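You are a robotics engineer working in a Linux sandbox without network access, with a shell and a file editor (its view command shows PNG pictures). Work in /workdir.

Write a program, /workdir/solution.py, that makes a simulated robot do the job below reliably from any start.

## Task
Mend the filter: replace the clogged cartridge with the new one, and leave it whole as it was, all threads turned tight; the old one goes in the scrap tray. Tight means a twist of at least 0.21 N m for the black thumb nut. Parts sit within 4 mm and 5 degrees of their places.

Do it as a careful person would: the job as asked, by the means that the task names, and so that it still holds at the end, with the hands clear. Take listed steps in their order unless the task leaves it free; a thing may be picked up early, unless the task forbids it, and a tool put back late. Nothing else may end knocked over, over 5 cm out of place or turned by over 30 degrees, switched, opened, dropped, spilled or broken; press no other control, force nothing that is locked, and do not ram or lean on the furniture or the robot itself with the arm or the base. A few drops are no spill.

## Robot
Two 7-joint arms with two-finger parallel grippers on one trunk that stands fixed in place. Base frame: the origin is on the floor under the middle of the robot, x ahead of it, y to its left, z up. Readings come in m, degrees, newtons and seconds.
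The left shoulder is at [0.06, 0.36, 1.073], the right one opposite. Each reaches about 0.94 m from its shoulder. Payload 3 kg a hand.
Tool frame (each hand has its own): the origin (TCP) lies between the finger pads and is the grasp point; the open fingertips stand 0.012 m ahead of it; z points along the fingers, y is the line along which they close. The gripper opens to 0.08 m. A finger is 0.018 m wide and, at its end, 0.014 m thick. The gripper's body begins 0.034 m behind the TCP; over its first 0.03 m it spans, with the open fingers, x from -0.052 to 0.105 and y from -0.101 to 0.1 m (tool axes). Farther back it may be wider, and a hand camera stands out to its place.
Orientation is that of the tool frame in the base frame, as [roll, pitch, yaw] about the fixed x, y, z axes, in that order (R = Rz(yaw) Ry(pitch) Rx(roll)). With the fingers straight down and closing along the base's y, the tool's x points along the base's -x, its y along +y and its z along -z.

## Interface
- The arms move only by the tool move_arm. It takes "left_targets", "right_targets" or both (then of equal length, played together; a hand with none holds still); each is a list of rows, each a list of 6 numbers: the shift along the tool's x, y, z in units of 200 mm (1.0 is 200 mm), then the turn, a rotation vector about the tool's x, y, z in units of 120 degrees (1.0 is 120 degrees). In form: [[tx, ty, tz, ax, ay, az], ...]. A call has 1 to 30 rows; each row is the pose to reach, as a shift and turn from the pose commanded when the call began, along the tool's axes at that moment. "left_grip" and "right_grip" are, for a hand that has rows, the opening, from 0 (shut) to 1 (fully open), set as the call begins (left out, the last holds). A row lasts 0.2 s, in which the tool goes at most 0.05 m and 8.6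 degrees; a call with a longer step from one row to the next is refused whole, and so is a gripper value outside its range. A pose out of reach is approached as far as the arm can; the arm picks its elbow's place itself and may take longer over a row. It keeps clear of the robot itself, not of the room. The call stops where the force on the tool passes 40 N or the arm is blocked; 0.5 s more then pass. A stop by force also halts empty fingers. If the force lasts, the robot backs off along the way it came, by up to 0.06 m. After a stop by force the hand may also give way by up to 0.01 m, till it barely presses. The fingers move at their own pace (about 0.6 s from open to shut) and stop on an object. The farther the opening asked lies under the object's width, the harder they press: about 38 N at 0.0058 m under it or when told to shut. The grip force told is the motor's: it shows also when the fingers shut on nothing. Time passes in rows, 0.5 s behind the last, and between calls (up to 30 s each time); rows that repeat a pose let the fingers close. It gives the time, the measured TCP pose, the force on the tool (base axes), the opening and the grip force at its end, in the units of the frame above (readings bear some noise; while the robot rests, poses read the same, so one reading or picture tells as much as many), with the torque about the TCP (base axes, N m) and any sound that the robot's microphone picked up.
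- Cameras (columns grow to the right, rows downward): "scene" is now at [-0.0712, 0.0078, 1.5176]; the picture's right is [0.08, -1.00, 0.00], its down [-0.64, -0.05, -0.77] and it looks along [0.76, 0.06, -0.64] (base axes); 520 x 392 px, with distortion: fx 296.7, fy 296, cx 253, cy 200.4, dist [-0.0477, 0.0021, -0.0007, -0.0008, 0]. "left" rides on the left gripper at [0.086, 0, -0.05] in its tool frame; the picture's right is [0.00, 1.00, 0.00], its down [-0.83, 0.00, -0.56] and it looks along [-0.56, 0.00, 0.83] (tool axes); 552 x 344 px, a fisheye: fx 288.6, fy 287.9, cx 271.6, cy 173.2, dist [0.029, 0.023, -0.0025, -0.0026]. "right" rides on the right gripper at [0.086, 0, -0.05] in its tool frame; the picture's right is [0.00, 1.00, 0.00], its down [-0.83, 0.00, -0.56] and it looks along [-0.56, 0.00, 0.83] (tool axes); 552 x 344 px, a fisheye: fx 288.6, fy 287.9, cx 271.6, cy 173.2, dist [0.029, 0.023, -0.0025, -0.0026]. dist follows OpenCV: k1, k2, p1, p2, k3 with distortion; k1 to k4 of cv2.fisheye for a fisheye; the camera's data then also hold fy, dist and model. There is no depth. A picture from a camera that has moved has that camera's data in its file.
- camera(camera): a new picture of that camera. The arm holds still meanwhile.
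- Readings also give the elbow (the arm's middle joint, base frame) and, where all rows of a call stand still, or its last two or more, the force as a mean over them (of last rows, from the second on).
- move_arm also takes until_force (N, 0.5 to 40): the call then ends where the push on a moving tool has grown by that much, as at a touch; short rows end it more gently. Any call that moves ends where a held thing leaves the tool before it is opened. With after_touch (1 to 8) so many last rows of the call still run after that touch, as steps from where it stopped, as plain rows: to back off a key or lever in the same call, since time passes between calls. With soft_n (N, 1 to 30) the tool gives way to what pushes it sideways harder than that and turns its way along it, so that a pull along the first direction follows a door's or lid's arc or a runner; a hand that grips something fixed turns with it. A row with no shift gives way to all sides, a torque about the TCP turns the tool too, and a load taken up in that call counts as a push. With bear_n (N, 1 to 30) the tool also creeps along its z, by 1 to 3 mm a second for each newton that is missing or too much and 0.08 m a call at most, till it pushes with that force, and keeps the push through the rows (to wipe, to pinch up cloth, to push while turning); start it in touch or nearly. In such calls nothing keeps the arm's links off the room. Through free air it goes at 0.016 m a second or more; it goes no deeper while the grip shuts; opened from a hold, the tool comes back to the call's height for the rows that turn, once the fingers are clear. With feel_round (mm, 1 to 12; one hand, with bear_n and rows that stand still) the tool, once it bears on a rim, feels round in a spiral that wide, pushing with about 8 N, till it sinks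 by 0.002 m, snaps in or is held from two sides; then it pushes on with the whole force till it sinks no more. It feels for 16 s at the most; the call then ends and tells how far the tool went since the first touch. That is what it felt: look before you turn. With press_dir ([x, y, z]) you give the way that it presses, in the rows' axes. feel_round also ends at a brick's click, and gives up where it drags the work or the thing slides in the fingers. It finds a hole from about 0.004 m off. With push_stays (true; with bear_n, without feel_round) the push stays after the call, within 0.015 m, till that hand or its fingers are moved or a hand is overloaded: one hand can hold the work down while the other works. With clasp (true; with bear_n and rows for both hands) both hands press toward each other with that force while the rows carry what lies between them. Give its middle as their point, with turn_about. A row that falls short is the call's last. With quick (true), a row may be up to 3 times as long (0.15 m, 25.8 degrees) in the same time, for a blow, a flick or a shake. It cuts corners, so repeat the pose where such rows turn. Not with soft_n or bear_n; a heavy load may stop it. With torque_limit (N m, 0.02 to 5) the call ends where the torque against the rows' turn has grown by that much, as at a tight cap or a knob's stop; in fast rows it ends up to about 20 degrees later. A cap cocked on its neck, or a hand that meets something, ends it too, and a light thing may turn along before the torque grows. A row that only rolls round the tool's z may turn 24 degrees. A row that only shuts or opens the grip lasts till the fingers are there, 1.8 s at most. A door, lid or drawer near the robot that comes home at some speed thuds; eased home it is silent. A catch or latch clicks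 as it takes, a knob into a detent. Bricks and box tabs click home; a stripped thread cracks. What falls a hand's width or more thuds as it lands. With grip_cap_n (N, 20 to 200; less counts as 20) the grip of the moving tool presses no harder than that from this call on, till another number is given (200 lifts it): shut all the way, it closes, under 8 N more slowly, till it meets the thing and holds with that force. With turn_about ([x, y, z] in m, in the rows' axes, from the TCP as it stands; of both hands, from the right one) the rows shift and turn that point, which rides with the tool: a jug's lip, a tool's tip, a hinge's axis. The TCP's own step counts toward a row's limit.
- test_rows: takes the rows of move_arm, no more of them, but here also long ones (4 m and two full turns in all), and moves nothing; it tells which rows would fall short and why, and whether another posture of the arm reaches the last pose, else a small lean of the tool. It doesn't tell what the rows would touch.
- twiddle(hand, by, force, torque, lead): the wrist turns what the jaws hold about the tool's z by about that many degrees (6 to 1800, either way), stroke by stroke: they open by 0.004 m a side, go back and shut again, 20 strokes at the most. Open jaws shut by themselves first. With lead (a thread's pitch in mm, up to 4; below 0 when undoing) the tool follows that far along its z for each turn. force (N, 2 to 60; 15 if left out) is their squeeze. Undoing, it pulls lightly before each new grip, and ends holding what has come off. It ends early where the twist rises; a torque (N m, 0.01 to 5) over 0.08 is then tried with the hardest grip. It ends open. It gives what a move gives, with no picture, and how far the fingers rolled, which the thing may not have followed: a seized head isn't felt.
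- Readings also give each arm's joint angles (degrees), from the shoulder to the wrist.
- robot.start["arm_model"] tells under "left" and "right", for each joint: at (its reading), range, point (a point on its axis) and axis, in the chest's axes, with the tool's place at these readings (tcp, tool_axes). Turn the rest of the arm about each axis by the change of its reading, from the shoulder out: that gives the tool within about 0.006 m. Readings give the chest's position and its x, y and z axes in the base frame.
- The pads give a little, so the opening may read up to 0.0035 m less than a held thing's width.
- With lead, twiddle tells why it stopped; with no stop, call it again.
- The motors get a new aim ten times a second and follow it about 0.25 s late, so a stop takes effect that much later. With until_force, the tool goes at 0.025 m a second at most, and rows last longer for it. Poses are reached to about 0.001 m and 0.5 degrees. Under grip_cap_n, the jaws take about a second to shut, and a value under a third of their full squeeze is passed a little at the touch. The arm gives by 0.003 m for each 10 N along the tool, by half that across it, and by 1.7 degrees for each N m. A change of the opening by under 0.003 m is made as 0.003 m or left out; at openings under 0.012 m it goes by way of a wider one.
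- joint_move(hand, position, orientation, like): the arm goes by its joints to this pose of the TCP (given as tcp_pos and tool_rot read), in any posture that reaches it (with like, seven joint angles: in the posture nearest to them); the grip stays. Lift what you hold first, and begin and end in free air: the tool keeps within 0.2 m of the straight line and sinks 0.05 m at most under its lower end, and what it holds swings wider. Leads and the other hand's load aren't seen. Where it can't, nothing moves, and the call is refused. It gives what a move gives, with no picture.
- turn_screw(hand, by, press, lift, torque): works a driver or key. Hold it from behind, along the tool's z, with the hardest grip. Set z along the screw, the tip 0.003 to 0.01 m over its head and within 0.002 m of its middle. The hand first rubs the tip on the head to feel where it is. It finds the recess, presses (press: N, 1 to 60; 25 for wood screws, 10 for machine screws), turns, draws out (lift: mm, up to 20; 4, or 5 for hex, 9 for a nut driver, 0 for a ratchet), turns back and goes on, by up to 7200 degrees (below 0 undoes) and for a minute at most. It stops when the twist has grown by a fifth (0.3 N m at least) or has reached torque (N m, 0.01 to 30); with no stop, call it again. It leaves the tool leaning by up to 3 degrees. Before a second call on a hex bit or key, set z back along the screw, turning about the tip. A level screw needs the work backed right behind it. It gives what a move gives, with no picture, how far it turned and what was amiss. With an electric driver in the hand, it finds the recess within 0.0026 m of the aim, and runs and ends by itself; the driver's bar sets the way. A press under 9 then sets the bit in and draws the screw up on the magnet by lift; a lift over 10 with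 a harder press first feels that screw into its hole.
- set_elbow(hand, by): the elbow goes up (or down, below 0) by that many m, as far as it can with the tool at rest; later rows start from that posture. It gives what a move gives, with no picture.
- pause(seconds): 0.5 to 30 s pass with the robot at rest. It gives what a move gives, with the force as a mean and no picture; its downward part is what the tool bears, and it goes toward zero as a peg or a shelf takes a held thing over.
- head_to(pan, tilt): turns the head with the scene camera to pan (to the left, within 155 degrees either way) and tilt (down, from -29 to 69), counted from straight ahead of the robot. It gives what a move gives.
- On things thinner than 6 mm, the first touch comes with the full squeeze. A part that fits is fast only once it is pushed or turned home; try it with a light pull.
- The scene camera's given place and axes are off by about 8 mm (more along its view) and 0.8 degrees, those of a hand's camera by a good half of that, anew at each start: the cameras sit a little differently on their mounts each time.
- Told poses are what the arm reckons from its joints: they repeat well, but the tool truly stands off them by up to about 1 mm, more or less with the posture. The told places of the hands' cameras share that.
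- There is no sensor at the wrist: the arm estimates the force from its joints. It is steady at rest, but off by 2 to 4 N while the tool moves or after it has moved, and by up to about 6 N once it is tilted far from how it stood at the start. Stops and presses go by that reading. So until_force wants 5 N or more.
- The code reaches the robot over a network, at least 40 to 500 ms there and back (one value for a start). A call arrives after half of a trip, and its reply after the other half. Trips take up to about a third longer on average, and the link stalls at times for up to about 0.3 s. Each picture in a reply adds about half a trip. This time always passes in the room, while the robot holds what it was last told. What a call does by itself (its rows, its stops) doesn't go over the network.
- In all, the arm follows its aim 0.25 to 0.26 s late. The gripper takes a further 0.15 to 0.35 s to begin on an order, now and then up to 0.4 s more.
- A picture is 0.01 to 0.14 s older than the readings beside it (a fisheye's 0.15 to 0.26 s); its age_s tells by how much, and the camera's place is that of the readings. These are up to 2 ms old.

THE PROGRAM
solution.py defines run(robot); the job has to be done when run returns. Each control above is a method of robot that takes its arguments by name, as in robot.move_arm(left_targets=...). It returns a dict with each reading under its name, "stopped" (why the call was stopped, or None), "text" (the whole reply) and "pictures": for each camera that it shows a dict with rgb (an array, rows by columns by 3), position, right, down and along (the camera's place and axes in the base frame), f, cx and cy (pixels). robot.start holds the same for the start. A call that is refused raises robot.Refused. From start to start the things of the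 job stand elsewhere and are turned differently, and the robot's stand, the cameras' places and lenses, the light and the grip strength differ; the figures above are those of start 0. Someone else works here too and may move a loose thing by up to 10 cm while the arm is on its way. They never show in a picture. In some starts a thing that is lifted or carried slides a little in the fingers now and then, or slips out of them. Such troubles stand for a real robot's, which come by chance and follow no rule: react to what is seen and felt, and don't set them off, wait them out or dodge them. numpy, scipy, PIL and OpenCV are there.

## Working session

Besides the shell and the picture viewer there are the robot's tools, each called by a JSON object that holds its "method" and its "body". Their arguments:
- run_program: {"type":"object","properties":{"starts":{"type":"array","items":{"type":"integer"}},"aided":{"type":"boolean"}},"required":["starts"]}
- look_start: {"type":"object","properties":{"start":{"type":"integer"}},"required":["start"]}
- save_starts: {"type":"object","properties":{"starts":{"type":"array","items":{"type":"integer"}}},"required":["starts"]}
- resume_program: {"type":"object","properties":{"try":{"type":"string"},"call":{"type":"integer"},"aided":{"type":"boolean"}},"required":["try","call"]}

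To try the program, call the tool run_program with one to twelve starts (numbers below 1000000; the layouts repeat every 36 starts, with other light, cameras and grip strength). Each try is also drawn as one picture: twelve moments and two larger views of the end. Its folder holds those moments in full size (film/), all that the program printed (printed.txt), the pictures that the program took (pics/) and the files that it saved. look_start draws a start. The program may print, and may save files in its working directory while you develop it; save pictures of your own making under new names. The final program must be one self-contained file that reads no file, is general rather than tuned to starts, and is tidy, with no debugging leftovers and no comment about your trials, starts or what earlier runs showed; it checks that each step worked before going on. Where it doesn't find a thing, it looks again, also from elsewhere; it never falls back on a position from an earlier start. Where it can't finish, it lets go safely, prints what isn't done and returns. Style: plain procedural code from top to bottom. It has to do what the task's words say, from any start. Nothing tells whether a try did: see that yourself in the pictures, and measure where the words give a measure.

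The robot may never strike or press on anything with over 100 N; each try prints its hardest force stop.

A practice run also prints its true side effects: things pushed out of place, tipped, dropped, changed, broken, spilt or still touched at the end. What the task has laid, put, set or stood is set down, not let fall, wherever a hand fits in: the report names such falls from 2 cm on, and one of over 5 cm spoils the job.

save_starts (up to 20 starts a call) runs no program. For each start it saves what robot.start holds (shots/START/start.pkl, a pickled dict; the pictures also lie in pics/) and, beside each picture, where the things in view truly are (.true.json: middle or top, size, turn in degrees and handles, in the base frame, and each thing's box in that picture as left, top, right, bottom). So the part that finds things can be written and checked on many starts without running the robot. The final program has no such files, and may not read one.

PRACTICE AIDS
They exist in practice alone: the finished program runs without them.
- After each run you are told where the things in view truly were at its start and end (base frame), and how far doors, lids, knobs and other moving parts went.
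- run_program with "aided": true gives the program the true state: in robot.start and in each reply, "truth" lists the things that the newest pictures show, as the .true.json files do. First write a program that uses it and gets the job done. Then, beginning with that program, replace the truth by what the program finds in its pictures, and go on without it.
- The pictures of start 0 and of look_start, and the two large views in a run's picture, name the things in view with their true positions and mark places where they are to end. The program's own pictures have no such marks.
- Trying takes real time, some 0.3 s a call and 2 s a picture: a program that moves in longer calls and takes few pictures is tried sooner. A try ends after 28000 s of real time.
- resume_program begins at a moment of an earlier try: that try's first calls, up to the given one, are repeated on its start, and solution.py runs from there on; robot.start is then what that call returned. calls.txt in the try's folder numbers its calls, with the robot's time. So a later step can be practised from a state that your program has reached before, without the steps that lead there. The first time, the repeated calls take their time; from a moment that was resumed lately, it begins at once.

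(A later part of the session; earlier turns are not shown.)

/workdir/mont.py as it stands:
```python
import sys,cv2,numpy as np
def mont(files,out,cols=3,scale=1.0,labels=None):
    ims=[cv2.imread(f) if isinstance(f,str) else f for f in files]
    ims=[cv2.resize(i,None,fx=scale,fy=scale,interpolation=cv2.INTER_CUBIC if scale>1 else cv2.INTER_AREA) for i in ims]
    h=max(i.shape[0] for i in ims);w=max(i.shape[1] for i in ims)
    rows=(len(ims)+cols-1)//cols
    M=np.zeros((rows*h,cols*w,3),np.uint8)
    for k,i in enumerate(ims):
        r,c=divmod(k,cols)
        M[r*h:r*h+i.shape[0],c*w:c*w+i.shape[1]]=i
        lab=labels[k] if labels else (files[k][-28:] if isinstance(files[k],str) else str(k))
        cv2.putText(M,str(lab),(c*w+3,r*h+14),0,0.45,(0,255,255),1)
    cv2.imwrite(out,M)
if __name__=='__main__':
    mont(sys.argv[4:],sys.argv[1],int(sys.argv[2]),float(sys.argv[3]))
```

View /workdir/m1.png

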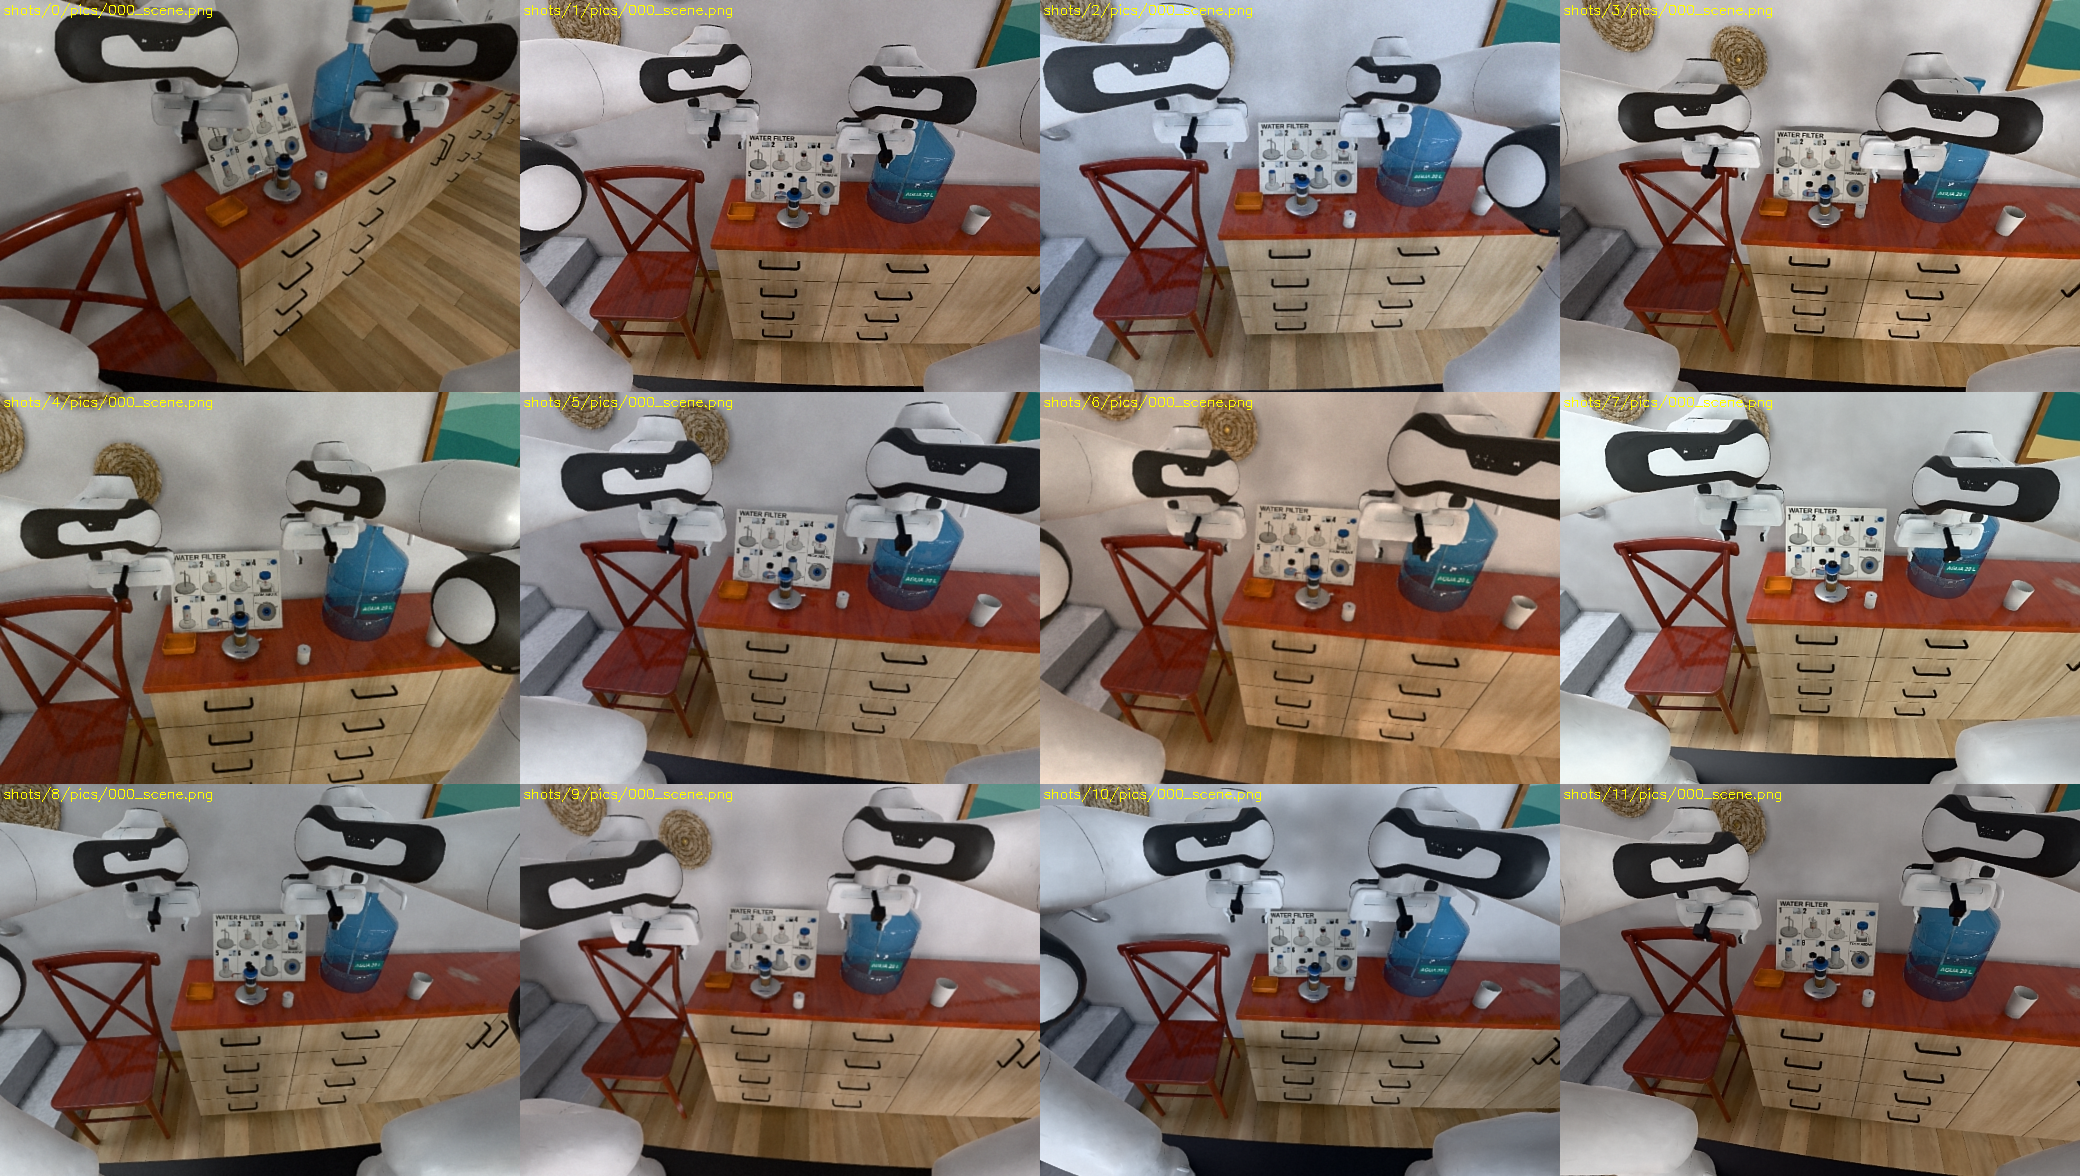

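```bash
cd /workdir; cat > summ.py <<'E'
import json,pickle,numpy as np
def truth(s):
    T={}
    for c in ['scene','left','right']:
        for t in json.load(open(f'shots/{s}/pics/000_{c}.true.json'))['things']:
            T.setdefault(t['name'],t)
    return T
if __name__=='__main__':
  names=set()
  for s in range(36):
    T=truth(s); names|=set(T)
    g=lambda n:(T[n].get('centre',T[n].get('top')) if n in T else None)
    f=np.array(g('black thumb nut') or g('clear filter housing'));yaw=T['filter scrap']['yaw'] if 'filter scrap' in T else T['clear filter housing']['yaw']
    a=np.radians(yaw+90);R=np.array([[np.cos(a),np.sin(a)],[-np.sin(a),np.cos(a)]])
    rel=lambda n:None if g(n) is None else (R@(np.array(g(n))-f)[:2]).round(3).tolist()
    print(s,f[:2],yaw,'new',g('new cartridge'),rel('new cartridge'),'tray',rel('filter scrap'),'leaf',rel('water filter leaflet'),'bot',rel('water bottle with pump'))
  print(names)
  for s in range(36):
    for n,t in truth(s).items():
        if 'size' not in t: print(s,t)
E
python3 summ.py | cut -c1-220| head -45
```

```text
0 [ 0.754 -0.024] -45.0 new [0.807, -0.16, 0.876] [-0.059, -0.134] tray [0.035, 0.215] leaf None bot None
1 [ 0.716 -0.05 ] -90.0 new [0.774, -0.188, 0.876] [0.058, -0.138] tray [0.035, 0.215] leaf None bot [0.082, -0.47]
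2 [ 0.766 -0.05 ] -90.0 new [0.665, -0.222, 0.876] [-0.101, -0.172] tray [0.035, 0.215] leaf [0.191, -0.034] bot [0.082, -0.47]
3 [0.716 0.   ] -90.0 new [0.74, -0.146, 0.876] [0.024, -0.146] tray [0.035, 0.215] leaf None bot None
4 [ 0.716 -0.05 ] -90.0 new [0.639, -0.256, 0.876] [-0.077, -0.206] tray [0.035, 0.215] leaf None bot [0.082, -0.47]
5 [0.716 0.05 ] -90.0 new [0.72, -0.171, 0.876] [0.004, -0.221] tray [0.035, 0.215] leaf None bot None
6 [0.766 0.05 ] -90.0 new [0.688, -0.082, 0.876] [-0.078, -0.132] tray [0.035, 0.215] leaf None bot None
7 [ 0.716 -0.05 ] -90.0 new [0.658, -0.199, 0.876] [-0.058, -0.149] tray [0.035, 0.215] leaf None bot [0.082, -0.47]
8 [ 0.716 -0.05 ] -90.0 new [0.66, -0.197, 0.876] [-0.056, -0.147] tray [0.035, 0.215] leaf None bot None
9 [0.766 0.1  ] -90.0 new [0.672, -0.042, 0.876] [-0.094, -0.142] tray [0.035, 0.215] leaf None bot [0.082, -0.47]
10 [ 0.716 -0.05 ] -90.0 new [0.76, -0.213, 0.876] [0.044, -0.163] tray [0.035, 0.215] leaf None bot None
11 [0.716 0.1  ] -90.0 new [0.665, -0.085, 0.876] [-0.051, -0.185] tray [0.035, 0.215] leaf None bot [0.082, -0.47]
12 [ 0.716 -0.05 ] -90.0 new [0.717, -0.172, 0.876] [0.001, -0.122] tray [0.035, 0.215] leaf [0.197, -0.029] bot [0.082, -0.47]
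13 [0.716 0.1  ] -90.0 new [0.795, -0.185, 0.876] [0.079, -0.285] tray [0.035, 0.215] leaf None bot [0.082, -0.47]
14 [0.766 0.05 ] -90.0 new [0.8, -0.192, 0.876] [0.034, -0.242] tray [0.035, 0.215] leaf None bot [0.082, -0.47]
15 [0.766 0.05 ] -90.0 new [0.83, -0.215, 0.876] [0.064, -0.265] tray [0.035, 0.215] leaf None bot None
16 [ 0.716 -0.05 ] -90.0 new [0.652, -0.186, 0.876] [-0.064, -0.136] tray [0.035, 0.215] leaf None bot None
17 [ 0.716 -0.05 ] -90.0 new [0.654, -0.213, 0.876] [-0.062, -0.163] tray [0.035, 0.215] leaf None bot [0.082, -0.47]
18 [ 0.716 -0.05 ] -90.0 new [0.87, -0.316, 0.876] [0.154, -0.266] tray [0.035, 0.215] leaf None bot [0.082, -0.47]
19 [0.716 0.   ] -90.0 new [0.747, -0.201, 0.876] [0.031, -0.201] tray [0.035, 0.215] leaf None bot [0.082, -0.47]
20 [0.766 0.05 ] -90.0 new [0.696, -0.103, 0.876] [-0.07, -0.153] tray [0.035, 0.215] leaf None bot None
21 [ 0.716 -0.05 ] -90.0 new [0.679, -0.188, 0.876] [-0.037, -0.138] tray [0.035, 0.215] leaf None bot None
22 [0.766 0.1  ] -90.0 new [0.673, -0.048, 0.876] [-0.093, -0.148] tray [0.035, 0.215] leaf None bot [0.082, -0.47]
23 [ 0.716 -0.05 ] -90.0 new [0.699, -0.238, 0.876] [-0.017, -0.188] tray [0.035, 0.215] leaf None bot [0.082, -0.47]
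24 [0.766 0.1  ] -90.0 new [0.804, -0.06, 0.876] [0.038, -0.16] tray [0.035, 0.215] leaf None bot [0.082, -0.47]
25 [0.716 0.1  ] -90.0 new [0.767, -0.049, 0.876] [0.051, -0.149] tray [0.035, 0.215] leaf [0.206, -0.043] bot [0.082, -0.47]
26 [ 0.716 -0.05 ] -90.0 new [0.753, -0.19, 0.876] [0.037, -0.14] tray [0.035, 0.215] leaf None bot [0.082, -0.47]
27 [0.716 0.05 ] -90.0 new [0.645, -0.073, 0.876] [-0.071, -0.123] tray [0.035, 0.215] leaf None bot [0.082, -0.47]
28 [0.716 0.05 ] -90.0 new [0.782, -0.143, 0.876] [0.066, -0.193] tray [0.035, 0.215] leaf None bot None
29 [0.766 0.05 ] -90.0 new [0.743, -0.077, 0.876] [-0.023, -0.127] tray [0.035, 0.215] leaf None bot None
30 [ 0.716 -0.05 ] -90.0 new [0.754, -0.178, 0.876] [0.038, -0.128] tray [0.035, 0.215] leaf None bot None
31 [0.766 0.05 ] -90.0 new [0.821, -0.136, 0.876] [0.055, -0.186] tray [0.035, 0.215] leaf None bot [0.082, -0.47]
32 [0.716 0.05 ] -90.0 new [0.715, -0.147, 0.876] [-0.001, -0.197] tray [0.035, 0.215] leaf None bot [0.082, -0.47]
33 [0.716 0.05 ] -90.0 new [0.66, -0.13, 0.876] [-0.056, -0.18] tray [0.035, 0.215] leaf None bot None
34 [ 0.716 -0.05 ] -90.0 new [0.638, -0.241, 0.876] [-0.078, -0.191] tray [0.035, 0.215] leaf None bot [0.082, -0.47]
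35 [0.716 0.1  ] -90.0 new [0.728, -0.078, 0.876] [0.012, -0.178] tray [0.035, 0.215] leaf None bot [0.082, -0.47]
{'black carbon block', 'water bottle with pump', 'water filter leaflet', 'clogged cartridge', 'water filter base', 'filter scrap', 'black thumb nut', 'clear filter housing', 'water bottle pump', 'new cartridge', 'blue se
14 {'name': 'water bottle pump', 'centre': [0.886, -0.42, 1.365], 'handles': [[0.886, -0.42, 1.375]], 'moves': 'slides', 'axis': [0.0, 0.0, -1.0], 'now': -0.0, 'shut_open': [0.0, 0.022], 'box': [420, 98, 447, 114]}
25 {'name': 'water bottle pump', 'centre': [0.836, -0.37, 1.365], 'handles': [[0.836, -0.37, 1.375]], 'moves': 'slides', 'axis': [0.0, 0.0, -1.0], 'now': -0.0, 'shut_open': [0.0, 0.022], 'box': [420, 60, 444, 67]}
```

```bash
cd /workdir; python3 mont.py m1.png 3 1.2 $(for i in 1 2 4 ; do echo shots/$i/pics/000_left.png shots/$i/pics/000_right.png; done) shots/14/pics/000_left.png shots/14/pics/000_right.png shots/6/pics/000_left.png
```

```text
(no output)
```

View /workdir/m1.png

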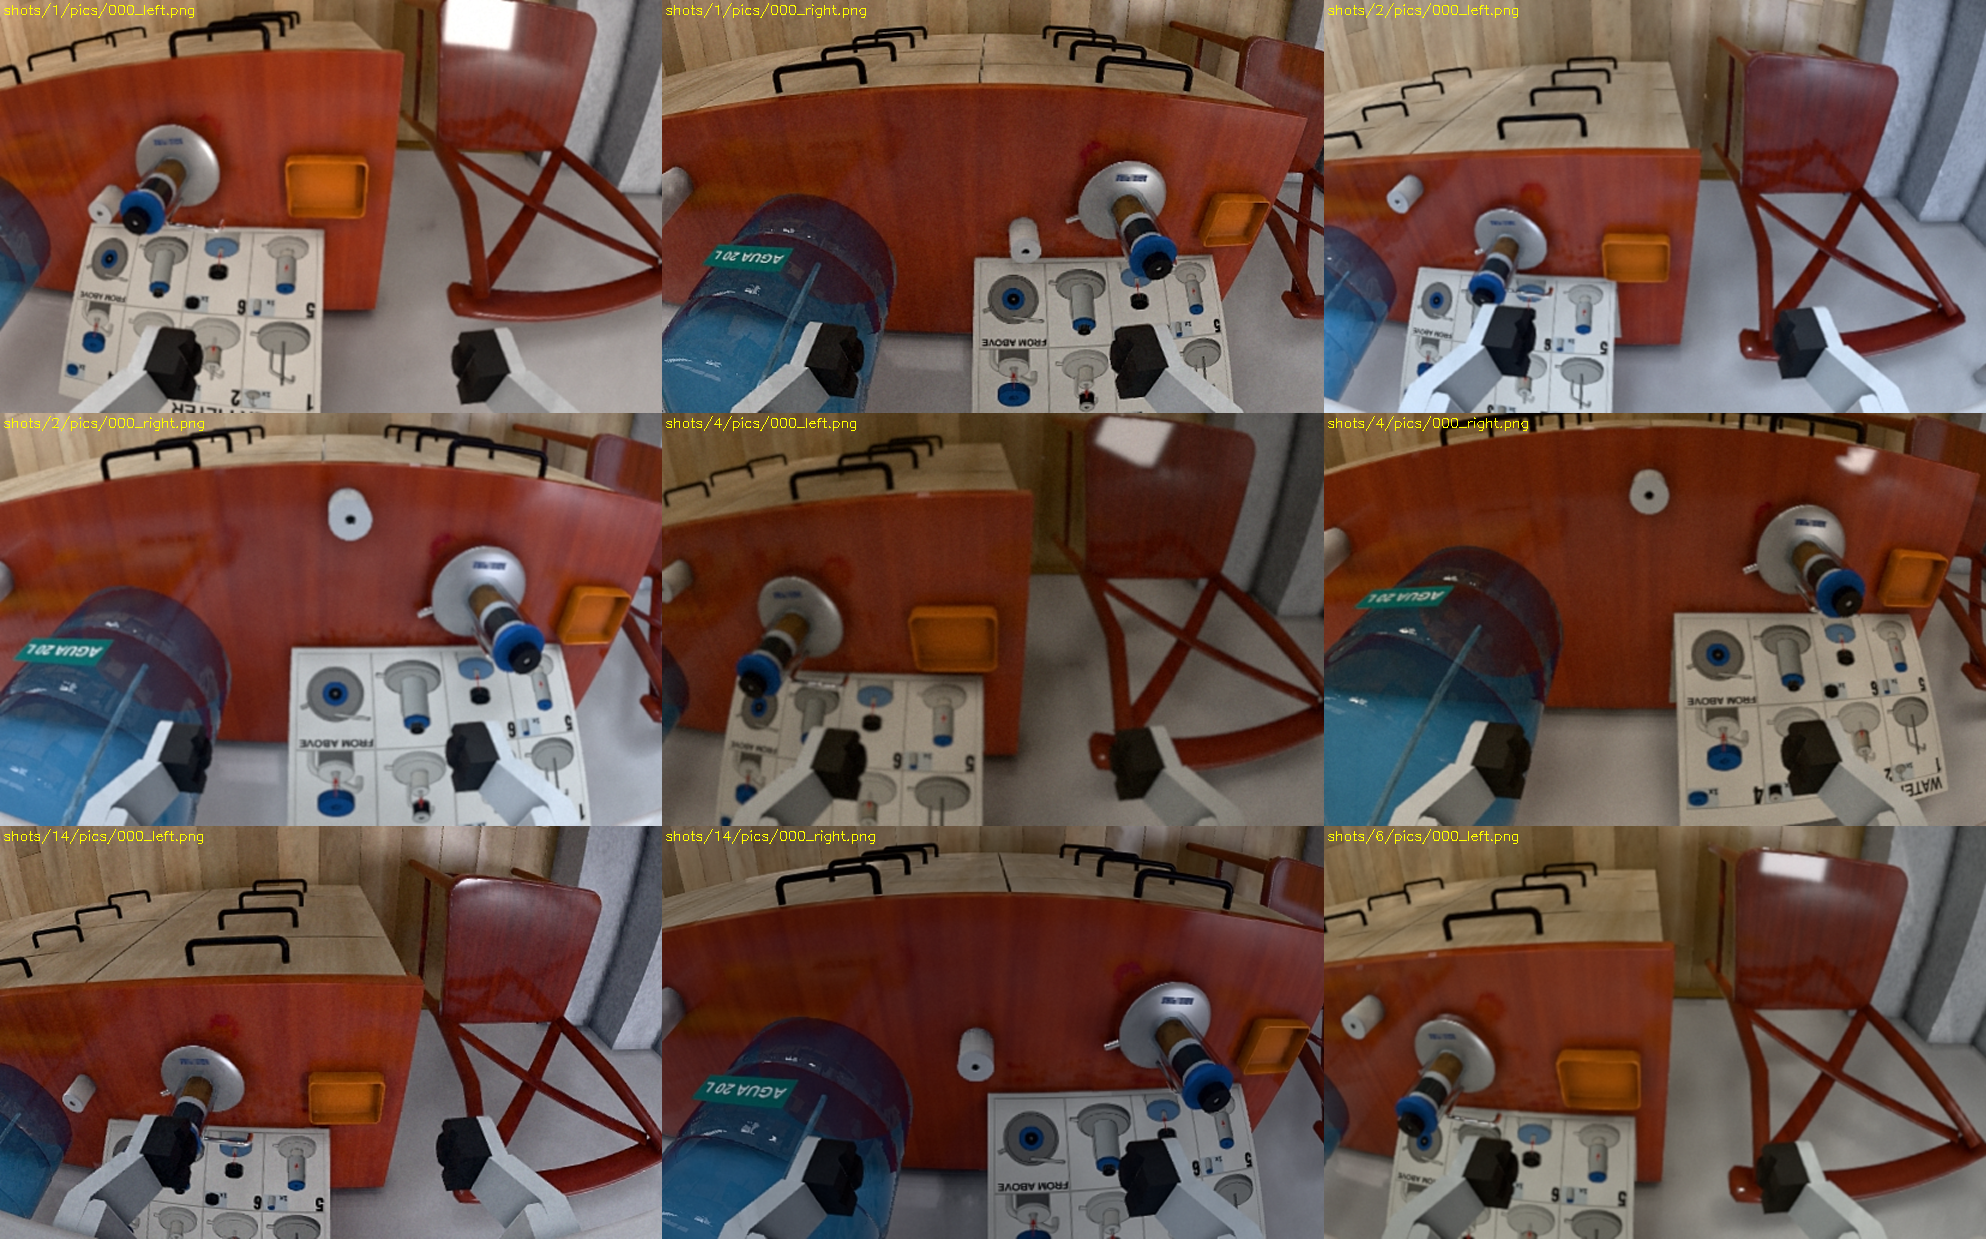

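```bash
cd /workdir; mkdir -p dev; cat > dev/lib0.py <<'E'
import numpy as np, cv2
from scipy.spatial.transform import Rotation as Rot
CAM_AT=np.array([0.086,0,-0.05]); CAM_AL=np.array([-0.56,0,0.83]); CAM_AL/=np.linalg.norm(CAM_AL)
DOWN=np.diag([-1.,1,-1])
S={}
def Rz(a): return Rot.from_euler('z',a,degrees=True).as_matrix()
def Ry(a): return Rot.from_euler('y',a,degrees=True).as_matrix()
def Rx(a): return Rot.from_euler('x',a,degrees=True).as_matrix()
def note(r):
    if 'left_tcp_pos' in r: S['r']=r
    return r
def pose(h):
    r=S['r']; return np.array(r[h+'_tcp_pos']),Rot.from_euler('xyz',r[h+'_tool_rot'],degrees=True).as_matrix()
def show(h,tag=''):
    r=S['r']; print(tag,'t',r['time'],r[h+'_tcp_pos'],r[h+'_tool_rot'],'F',r[h+'_contact_force'],'T',r[h+'_ft_torque'],'gap',r[h+'_finger_gap'],r[h+'_gripper_force'],'stop',r['stopped'])
def go(robot,h,P,R=None,grip=None,step=0.04,astep=8,**kw):
    while True:
        p,r=pose(h); R=r if R is None else R
        d=r.T@(np.array(P)-p); w=Rot.from_matrix(r.T@R).as_rotvec(degrees=True)
        n=max(1,int(np.ceil(max(np.linalg.norm(d)/step,np.linalg.norm(w)/astep))))
        m=min(n,30)
        rows=[list(d*k/n/0.2)+list(w*k/n/120) for k in range(1,m+1)]
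        a={h+'_targets':rows}
        if grip is not None: a[h+'_grip']=grip
        out=note(robot.move_arm(**a,**kw))
        if n<=30 or out['stopped']: return out
def cam_pose(C,yaw,pitch):
    R=Rz(yaw)@Ry(-pitch)@DOWN
    return np.array(C)-R@CAM_AT,R
def truth(r):
    return {t['name']:t for t in r.get('truth',[])}
E
cat dev/lib0.py > solution.py; cat >> solution.py <<'E'
def run(robot):
    note(robot.start)
    print(truth(robot.start).keys())
    F=np.array([0.716,-0.05,0.85])
    h='right'
    go(robot,'left',[0.45,0.4,1.2])
    first=True
    for C,yaw,pitch in [([0.74,-0.17,1.16],0,15),([0.78,-0.2,1.18],0,10),([0.78,-0.08,1.18],0,10),([0.78,0.03,1.18],0,10),([0.74,0.03,1.12],0,10),([0.74,-0.08,1.14],0,10),([0.60,-0.05,1.14],0,0),([0.56,-0.05,1.06],0,30),([0.56,-0.05,0.97],0,45)]:
        P,R=cam_pose(C,yaw,pitch)
        r=go(robot,h,P,R); show(h)
        if first: print(r['text'],r.keys(),r['pictures'].keys()); 
        r=robot.camera(camera=h)
        if first: print(r['text'],r.keys(),r['pictures'].keys()); 
        first=False
E
```

```text
(no output)
```

{"method": "run_program", "body": {"starts": [2], "aided": true}}

```text
start 2: the program ran to its end; ended at 15 s after 19 calls; force stops 0; side effects: none; picture: runs/003_start2/film.png
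truly, at the start (base frame, m): new cartridge middle [0.665, -0.222, 0.876], turned -12.0 degrees; black carbon block middle [0.766, -0.05, 0.946], turned -90.0 degrees; blue sealing disc middle [0.766, -0.05, 0.972], turned -90.0 degrees; clear filter housing middle [0.766, -0.05, 0.929], turned -90.0 degrees; black thumb nut middle [0.766, -0.05, 0.993], turned -90.0 degrees; clogged cartridge middle [0.766, -0.05, 0.9], turned -90.0 degrees; filter scrap top [0.801, 0.165, 0.854], turned -90.0 degrees; water filter base middle [0.766, -0.05, 0.925], turned -90.0 degrees; water bottle with pump middle [0.848, -0.52, 1.09], turned -90.0 degrees; water filter leaflet middle [0.957, -0.084, 0.983], turned -90.0 degrees
truly, at the end (base frame, m): new cartridge middle [0.665, -0.222, 0.876], turned -12.0 degrees; black carbon block middle [0.766, -0.05, 0.946], turned -90.0 degrees; blue sealing disc middle [0.766, -0.05, 0.972], turned -90.0 degrees; clear filter housing middle [0.766, -0.05, 0.929], turned -90.0 degrees; black thumb nut middle [0.766, -0.05, 0.993], turned -90.0 degrees; clogged cartridge middle [0.766, -0.05, 0.9], turned -90.0 degrees; filter scrap top [0.801, 0.165, 0.854], turned -90.0 degrees; water filter base middle [0.766, -0.05, 0.925], turned -90.0 degrees; scrap tray middle [0.801, 0.165, 0.863], turned -90.0 degrees; water filter leaflet middle [0.957, -0.084, 0.983], turned -90.0 degrees; top beach drawer middle [0.779, 0.0, 0.704], slid to 0.0 (shut 0.0, open 0.29)
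truly, parts that move: top beach drawer slides from 0 (shut) to 290 (open) mm: 0 at the start, 0 to 0 on the way, 0 at the end
le with pump', 'water filter leaflet'])
 t 3.8 [0.8356, -0.1697, 1.1343] [-179.7, 14.8, 179.9] F [0.7, 2.9, 0.3] T [-0.26, 0.07, -0.06] gap 0.08 0.2 stop None
time: 3.8
left_tcp_pos: [0.4499, 0.4, 1.2005]
left_tool_rot: [-180.0, 0.0, 180.0]
left_contact_force: [-1.2, 1.1, 1.4]
left_ft_torque: [0.08, -0.21, -0.03]
left_finger_gap: 0.08
left_gripper_force: 0.0
left_joint angles: [2.8, -30.6, -6.7, 129.5, -3.5, 80.9, -2.5]
left_elbow: [-0.03, 0.374, 1.3869]
right_tcp_pos: [0.8356, -0.1697, 1.1343]
right_tool_rot: [-179.7, 14.8, 179.9]
right_contact_force: [0.7, 2.9, 0.3]
right_ft_torque: [-0.26, 0.07, -0.06]
right_finger_gap: 0.08
right_gripper_force: 0.2
right_joint angles: [12.2, 42.6, 4.6, 50.3, -7.6, 73.0, 16.8]
right_elbow: [0.3272, -0.2951, 1.2499]
right joints allow a turn about the tool's z of: [110.0, -230.0]
chest position: [0.0001, -0.0001, 1.0729]
chest axes: [[1.0, 0.0001, -0.0001], [-0.0001, 1.0, 0.0], [0.0001, 0.0, 1.0]]
head pan, tilt: [-0.3, 37.2] dict_keys(['stopped', 'text', 'time', 'left_tcp_pos', 'left_tool_rot', 'left_contact_force', 'left_ft_torque', 'left_finger_gap', 'left_gripper_force', 'left_joint angles', 'left_elbow', 'right_tcp_pos', 'right_tool_rot', 'right_contact_force', 'right_ft_torque', 'right_finger_gap', 'right_gripper_force', 'right_joint angles', 'right_elbow', "right joints allow a turn about the tool's z of", 'chest position', 'chest axes', 'head pan, tilt', 'truth', 'pictures']) dict_keys([])
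taken dict_keys(['stopped', 'text', 'taken', 'truth', 'pictures']) dict_keys(['right'])
 t 5.0 [0.8477, -0.1802, 1.1377] [179.9, 13.5, 179.9] F [0.8, 1.6, -1.6] T [-0.13, 0.07, -0.02] gap 0.08 0.1 stop None
 t 6.1 [0.8477, -0.1788, 1.138] [179.9, 13.4, 179.9] F [0.1, 0.9, -0.2] T [0.0, -0.05, -0.02] gap 0.08 0.1 stop None
 t 7.2 [0.8477, -0.1781, 1.1381] [179.9, 13.5, 179.9] F [0.1, 1.0, 0.1] T [-0.05, -0.13, 0.04] gap 0.08 0.2 stop None
 t 8.3 [0.8456, -0.1666, 1.1341] [179.9, 13.3, 179.8] F [0.9, 3.4, -2.5] T [-0.21, -0.03, -0.09] gap 0.08 0.0 stop None
 t 9.5 [0.8396, -0.1483, 1.1272] [179.9, 12.5, -179.7] F [2.0, 2.3, -0.5] T [-0.24, 0.19, 0.09] gap 0.08 0.1 stop None
 t 11.7 [0.6867, -0.0488, 1.0898] [179.9, 0.1, 179.8] F [-0.5, 2.2, -2.4] T [-0.08, -0.14, 0.06] gap 0.08 0.0 stop None
 t 13.3 [0.6596, -0.0502, 1.0598] [-180.0, 30.1, 179.8] F [1.0, 0.7, -1.7] T [0.02, -0.04, 0.09] gap 0.08 0.1 stop None
 t 14.6 [0.6561, -0.0506, 0.9959] [-180.0, 44.9, -179.9] F [1.5, 1.4, -2.1] T [-0.09, -0.14, 0.05] gap 0.08 0.1 stop None
```

```bash
cd /workdir; ls runs/003_start2 runs/003_start2/pics; cat runs/003_start2/calls.txt | cut -c1-200; python3 mont.py m1.png 2 1.8 $(ls runs/003_start2/pics/*right.png | sed -n '2,3p;7,10p')
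```

```text
runs/003_start2:
calls.txt
film
film.png
pics
printed.txt
solution.py

runs/003_start2/pics:
000_left.json
000_left.png
000_right.json
000_right.png
000_scene.json
000_scene.png
003_right.json
003_right.png
006_right.json
006_right.png
008_right.json
008_right.png
010_right.json
010_right.png
012_right.json
012_right.png
014_right.json
014_right.png
017_right.json
017_right.png
019_right.json
019_right.png
021_right.json
021_right.png
1 1.8 s move_arm
2 3.8 s move_arm
3 3.9 s camera
4 5.0 s move_arm
5 5.2 s camera
6 6.1 s move_arm
7 6.3 s camera
8 7.2 s move_arm
9 7.3 s camera
10 8.3 s move_arm
11 8.4 s camera
12 9.5 s move_arm
13 9.7 s camera
14 11.7 s move_arm
15 11.8 s camera
16 13.3 s move_arm
17 13.5 s camera
18 14.6 s move_arm
19 14.8 s camera
```

View /workdir/m1.png

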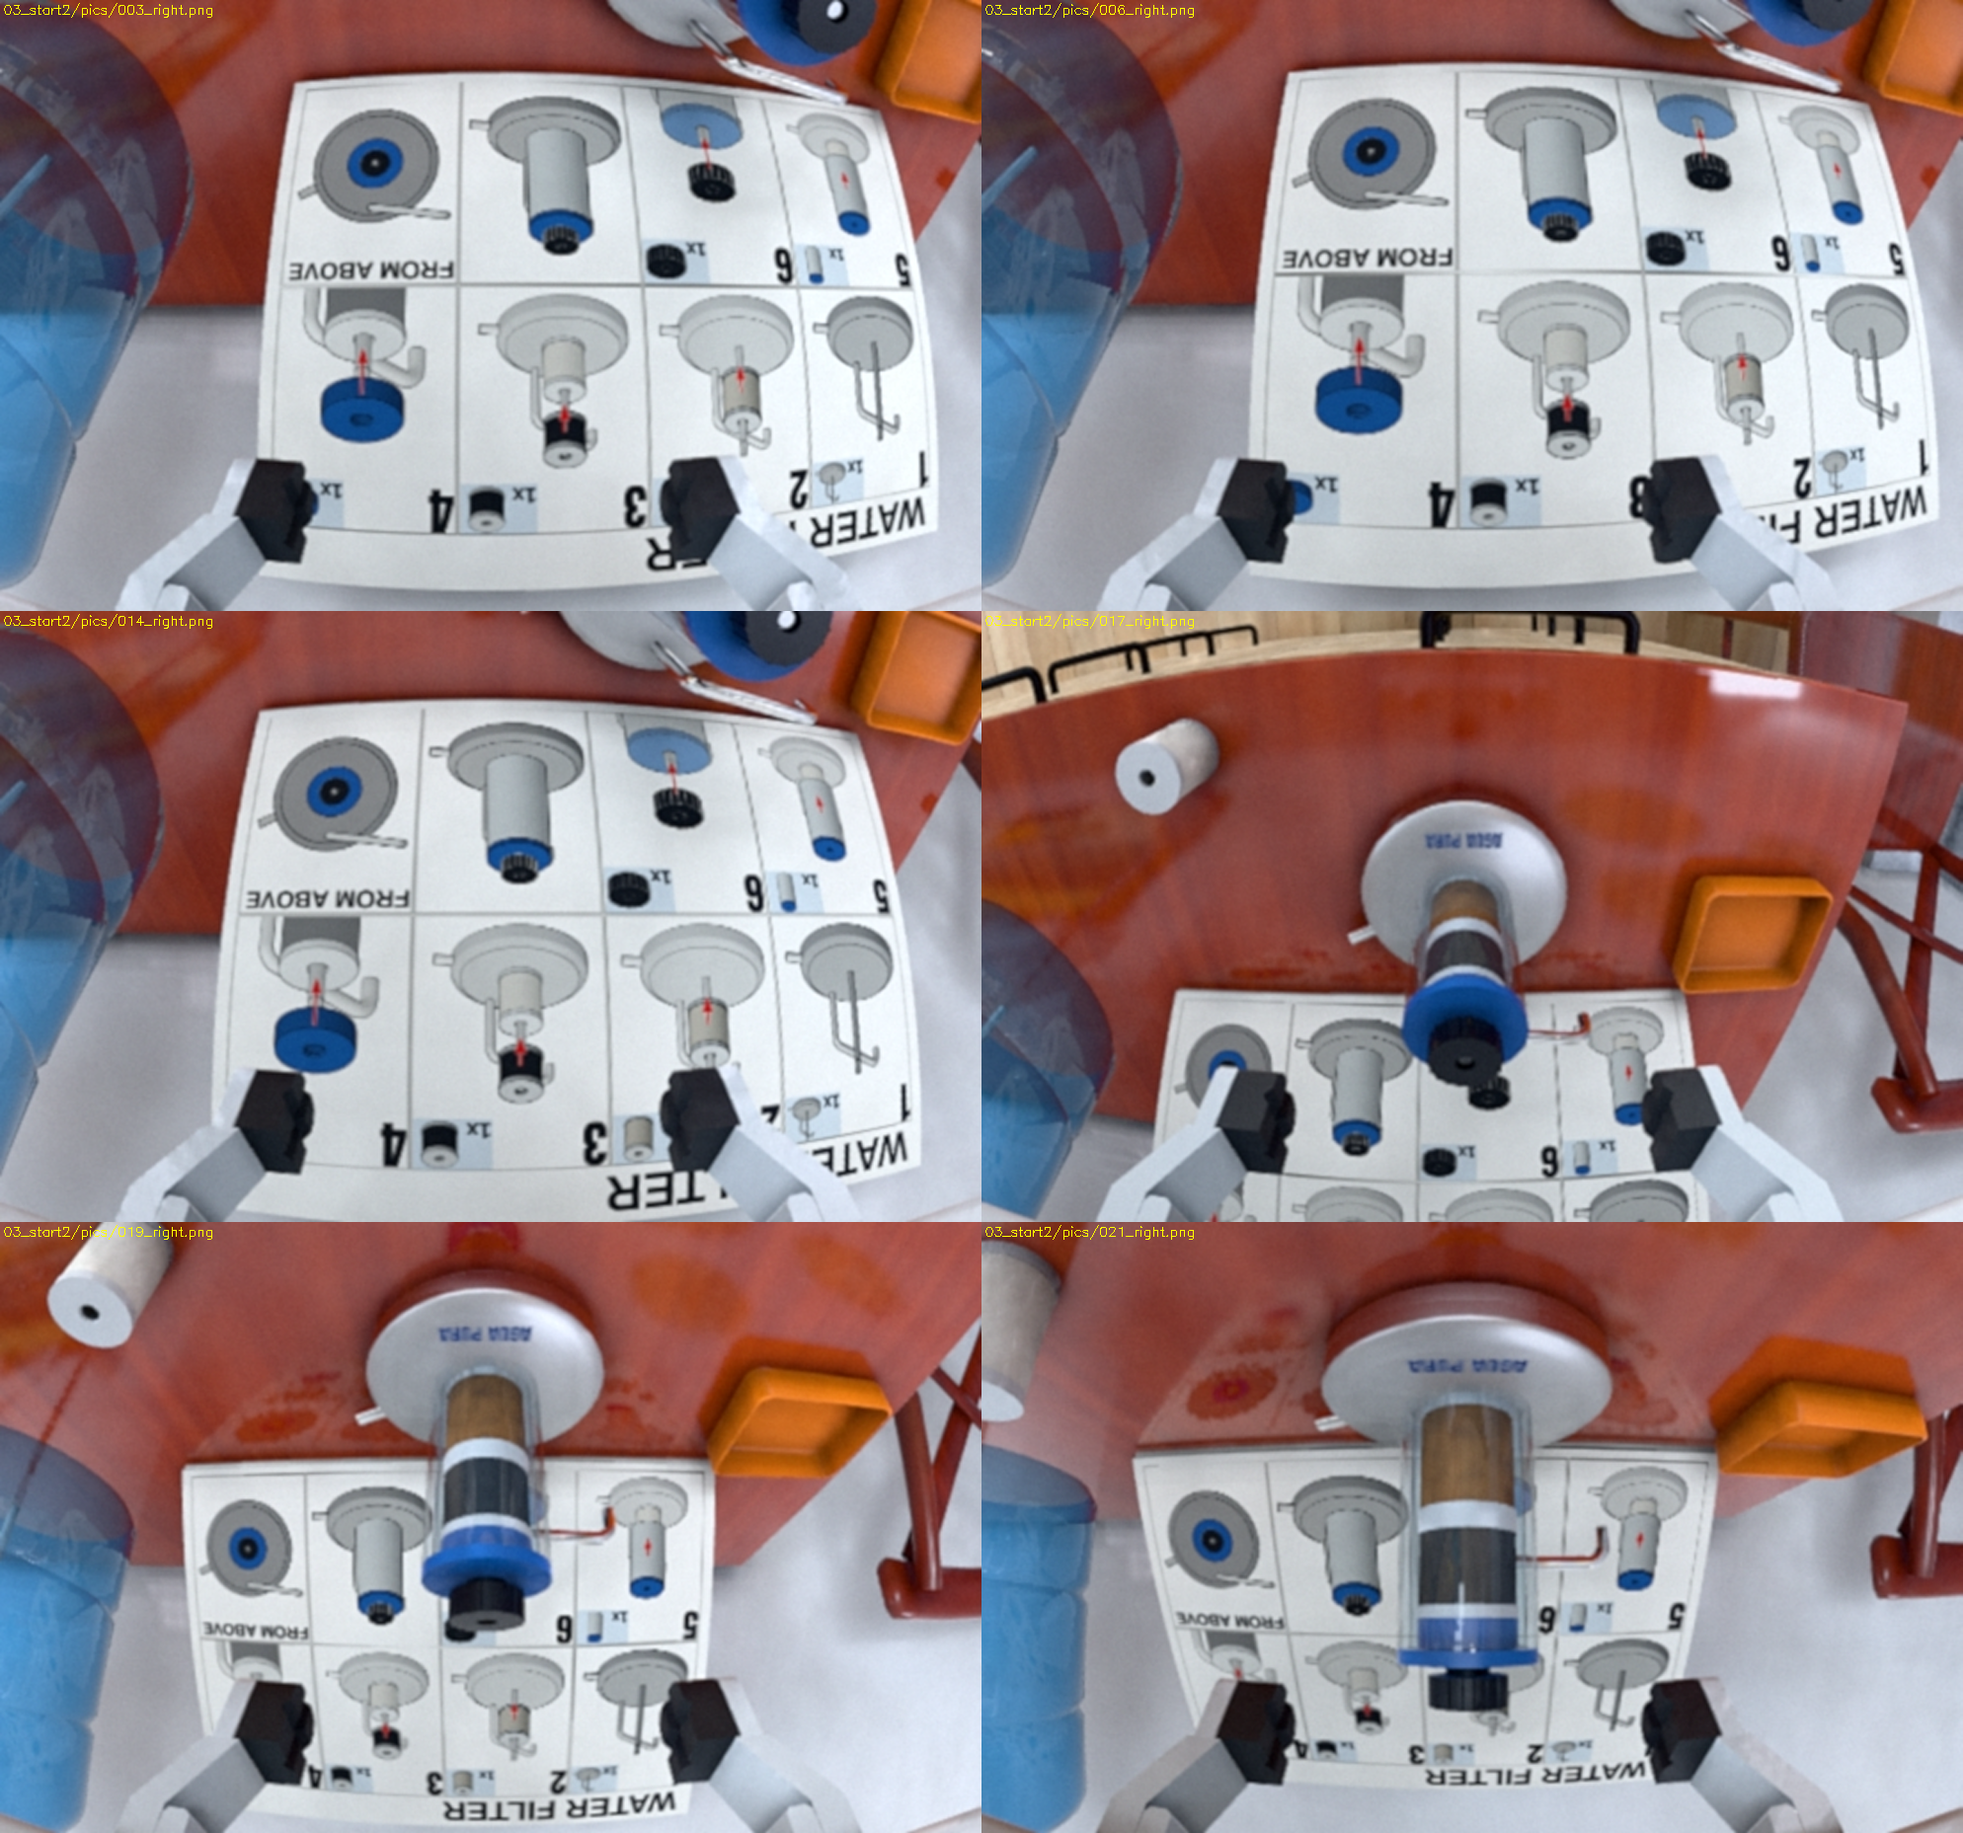

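View /workdir/runs/003_start2/film.png

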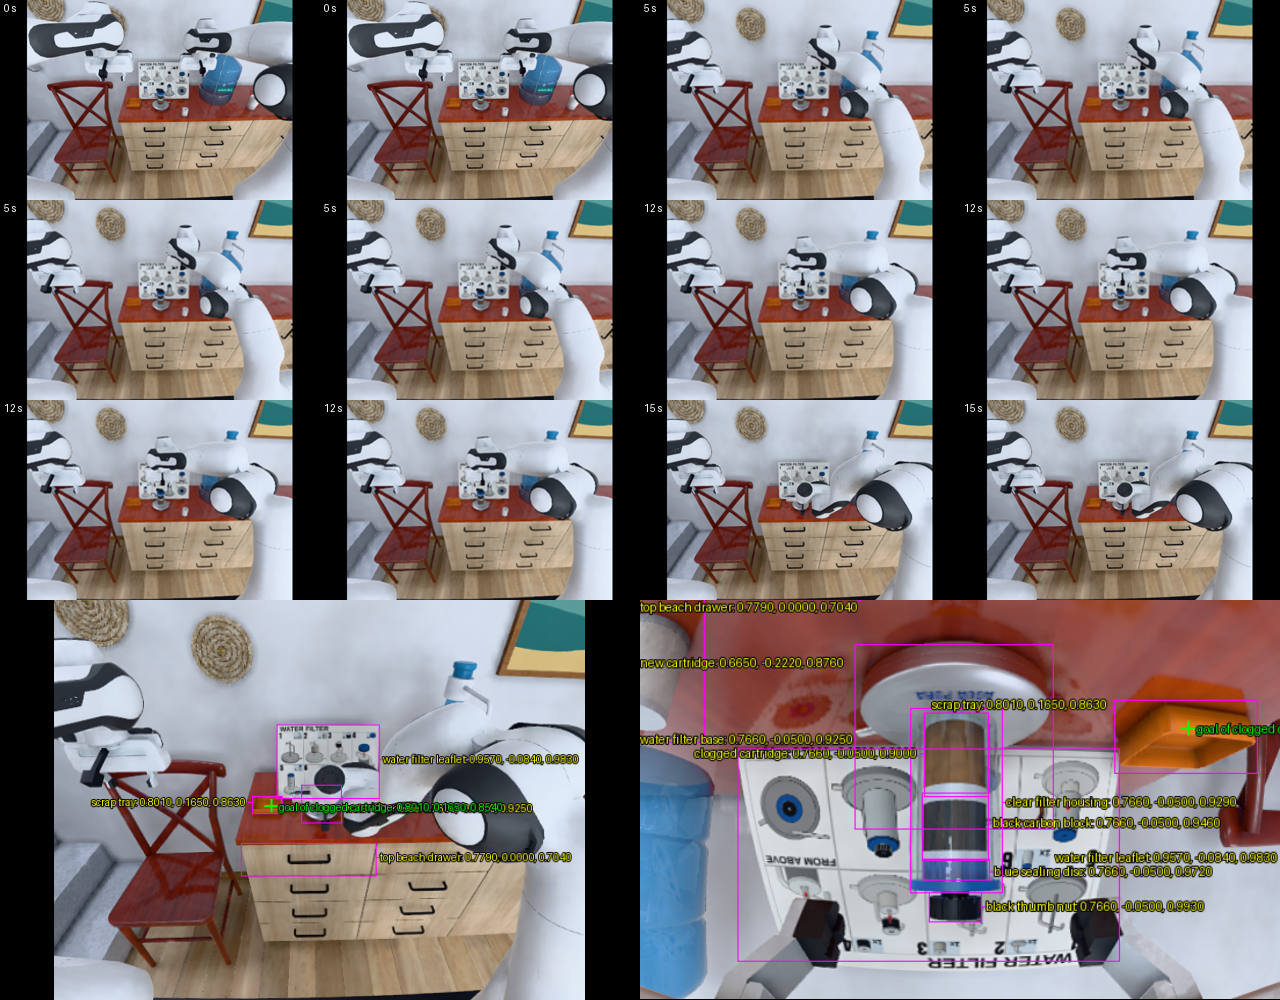

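```bash
cd /workdir; cat dev/lib0.py > solution.py; cat >> solution.py <<'E'
def tshow(robot,h,names=('black thumb nut','water filter base','clear filter housing')):
    r=robot.camera(camera=h); T=truth(r)
    for n in names:
        if n in T: print('   ',n,T[n].get('centre'),T[n].get('yaw'),T[n].get('tilt'),{k:v for k,v in T[n].items() if k not in('name','centre','yaw','tilt','size','box','foot_top_z')})
def run(robot):
    note(robot.start)
    F=np.array([0.716,-0.05,0.85])
    h='right'
    go(robot,h,[0.62,-0.1,1.1],DOWN); show(h)
    go(robot,h,[0.716,-0.05,1.05],DOWN); show(h)
    R=Rz(-90)@Ry(-56)@DOWN
    P=np.array([0.68,0.25,1.03])-R@CAM_AT
    go(robot,'left',P+[-0.05,0.02,0.1],Rz(-90)@Ry(-20)@DOWN); show('left')
    go(robot,'left',P,R); show('left')
    tshow(robot,'left')
    tshow(robot,h)
    go(robot,h,[0.716,-0.05,1.0],DOWN,grip=0.6); show(h)
    go(robot,h,[0.716,-0.05,1.0],DOWN); show(h)
    tshow(robot,h)
    tshow(robot,'left')
    r=note(robot.twiddle(hand=h,by=-360,force=20,torque=0.6,lead=-1.25)); show(h)
    print(r['text'])
    tshow(robot,h)
    tshow(robot,'left')
E
```

```text
(no output)
```

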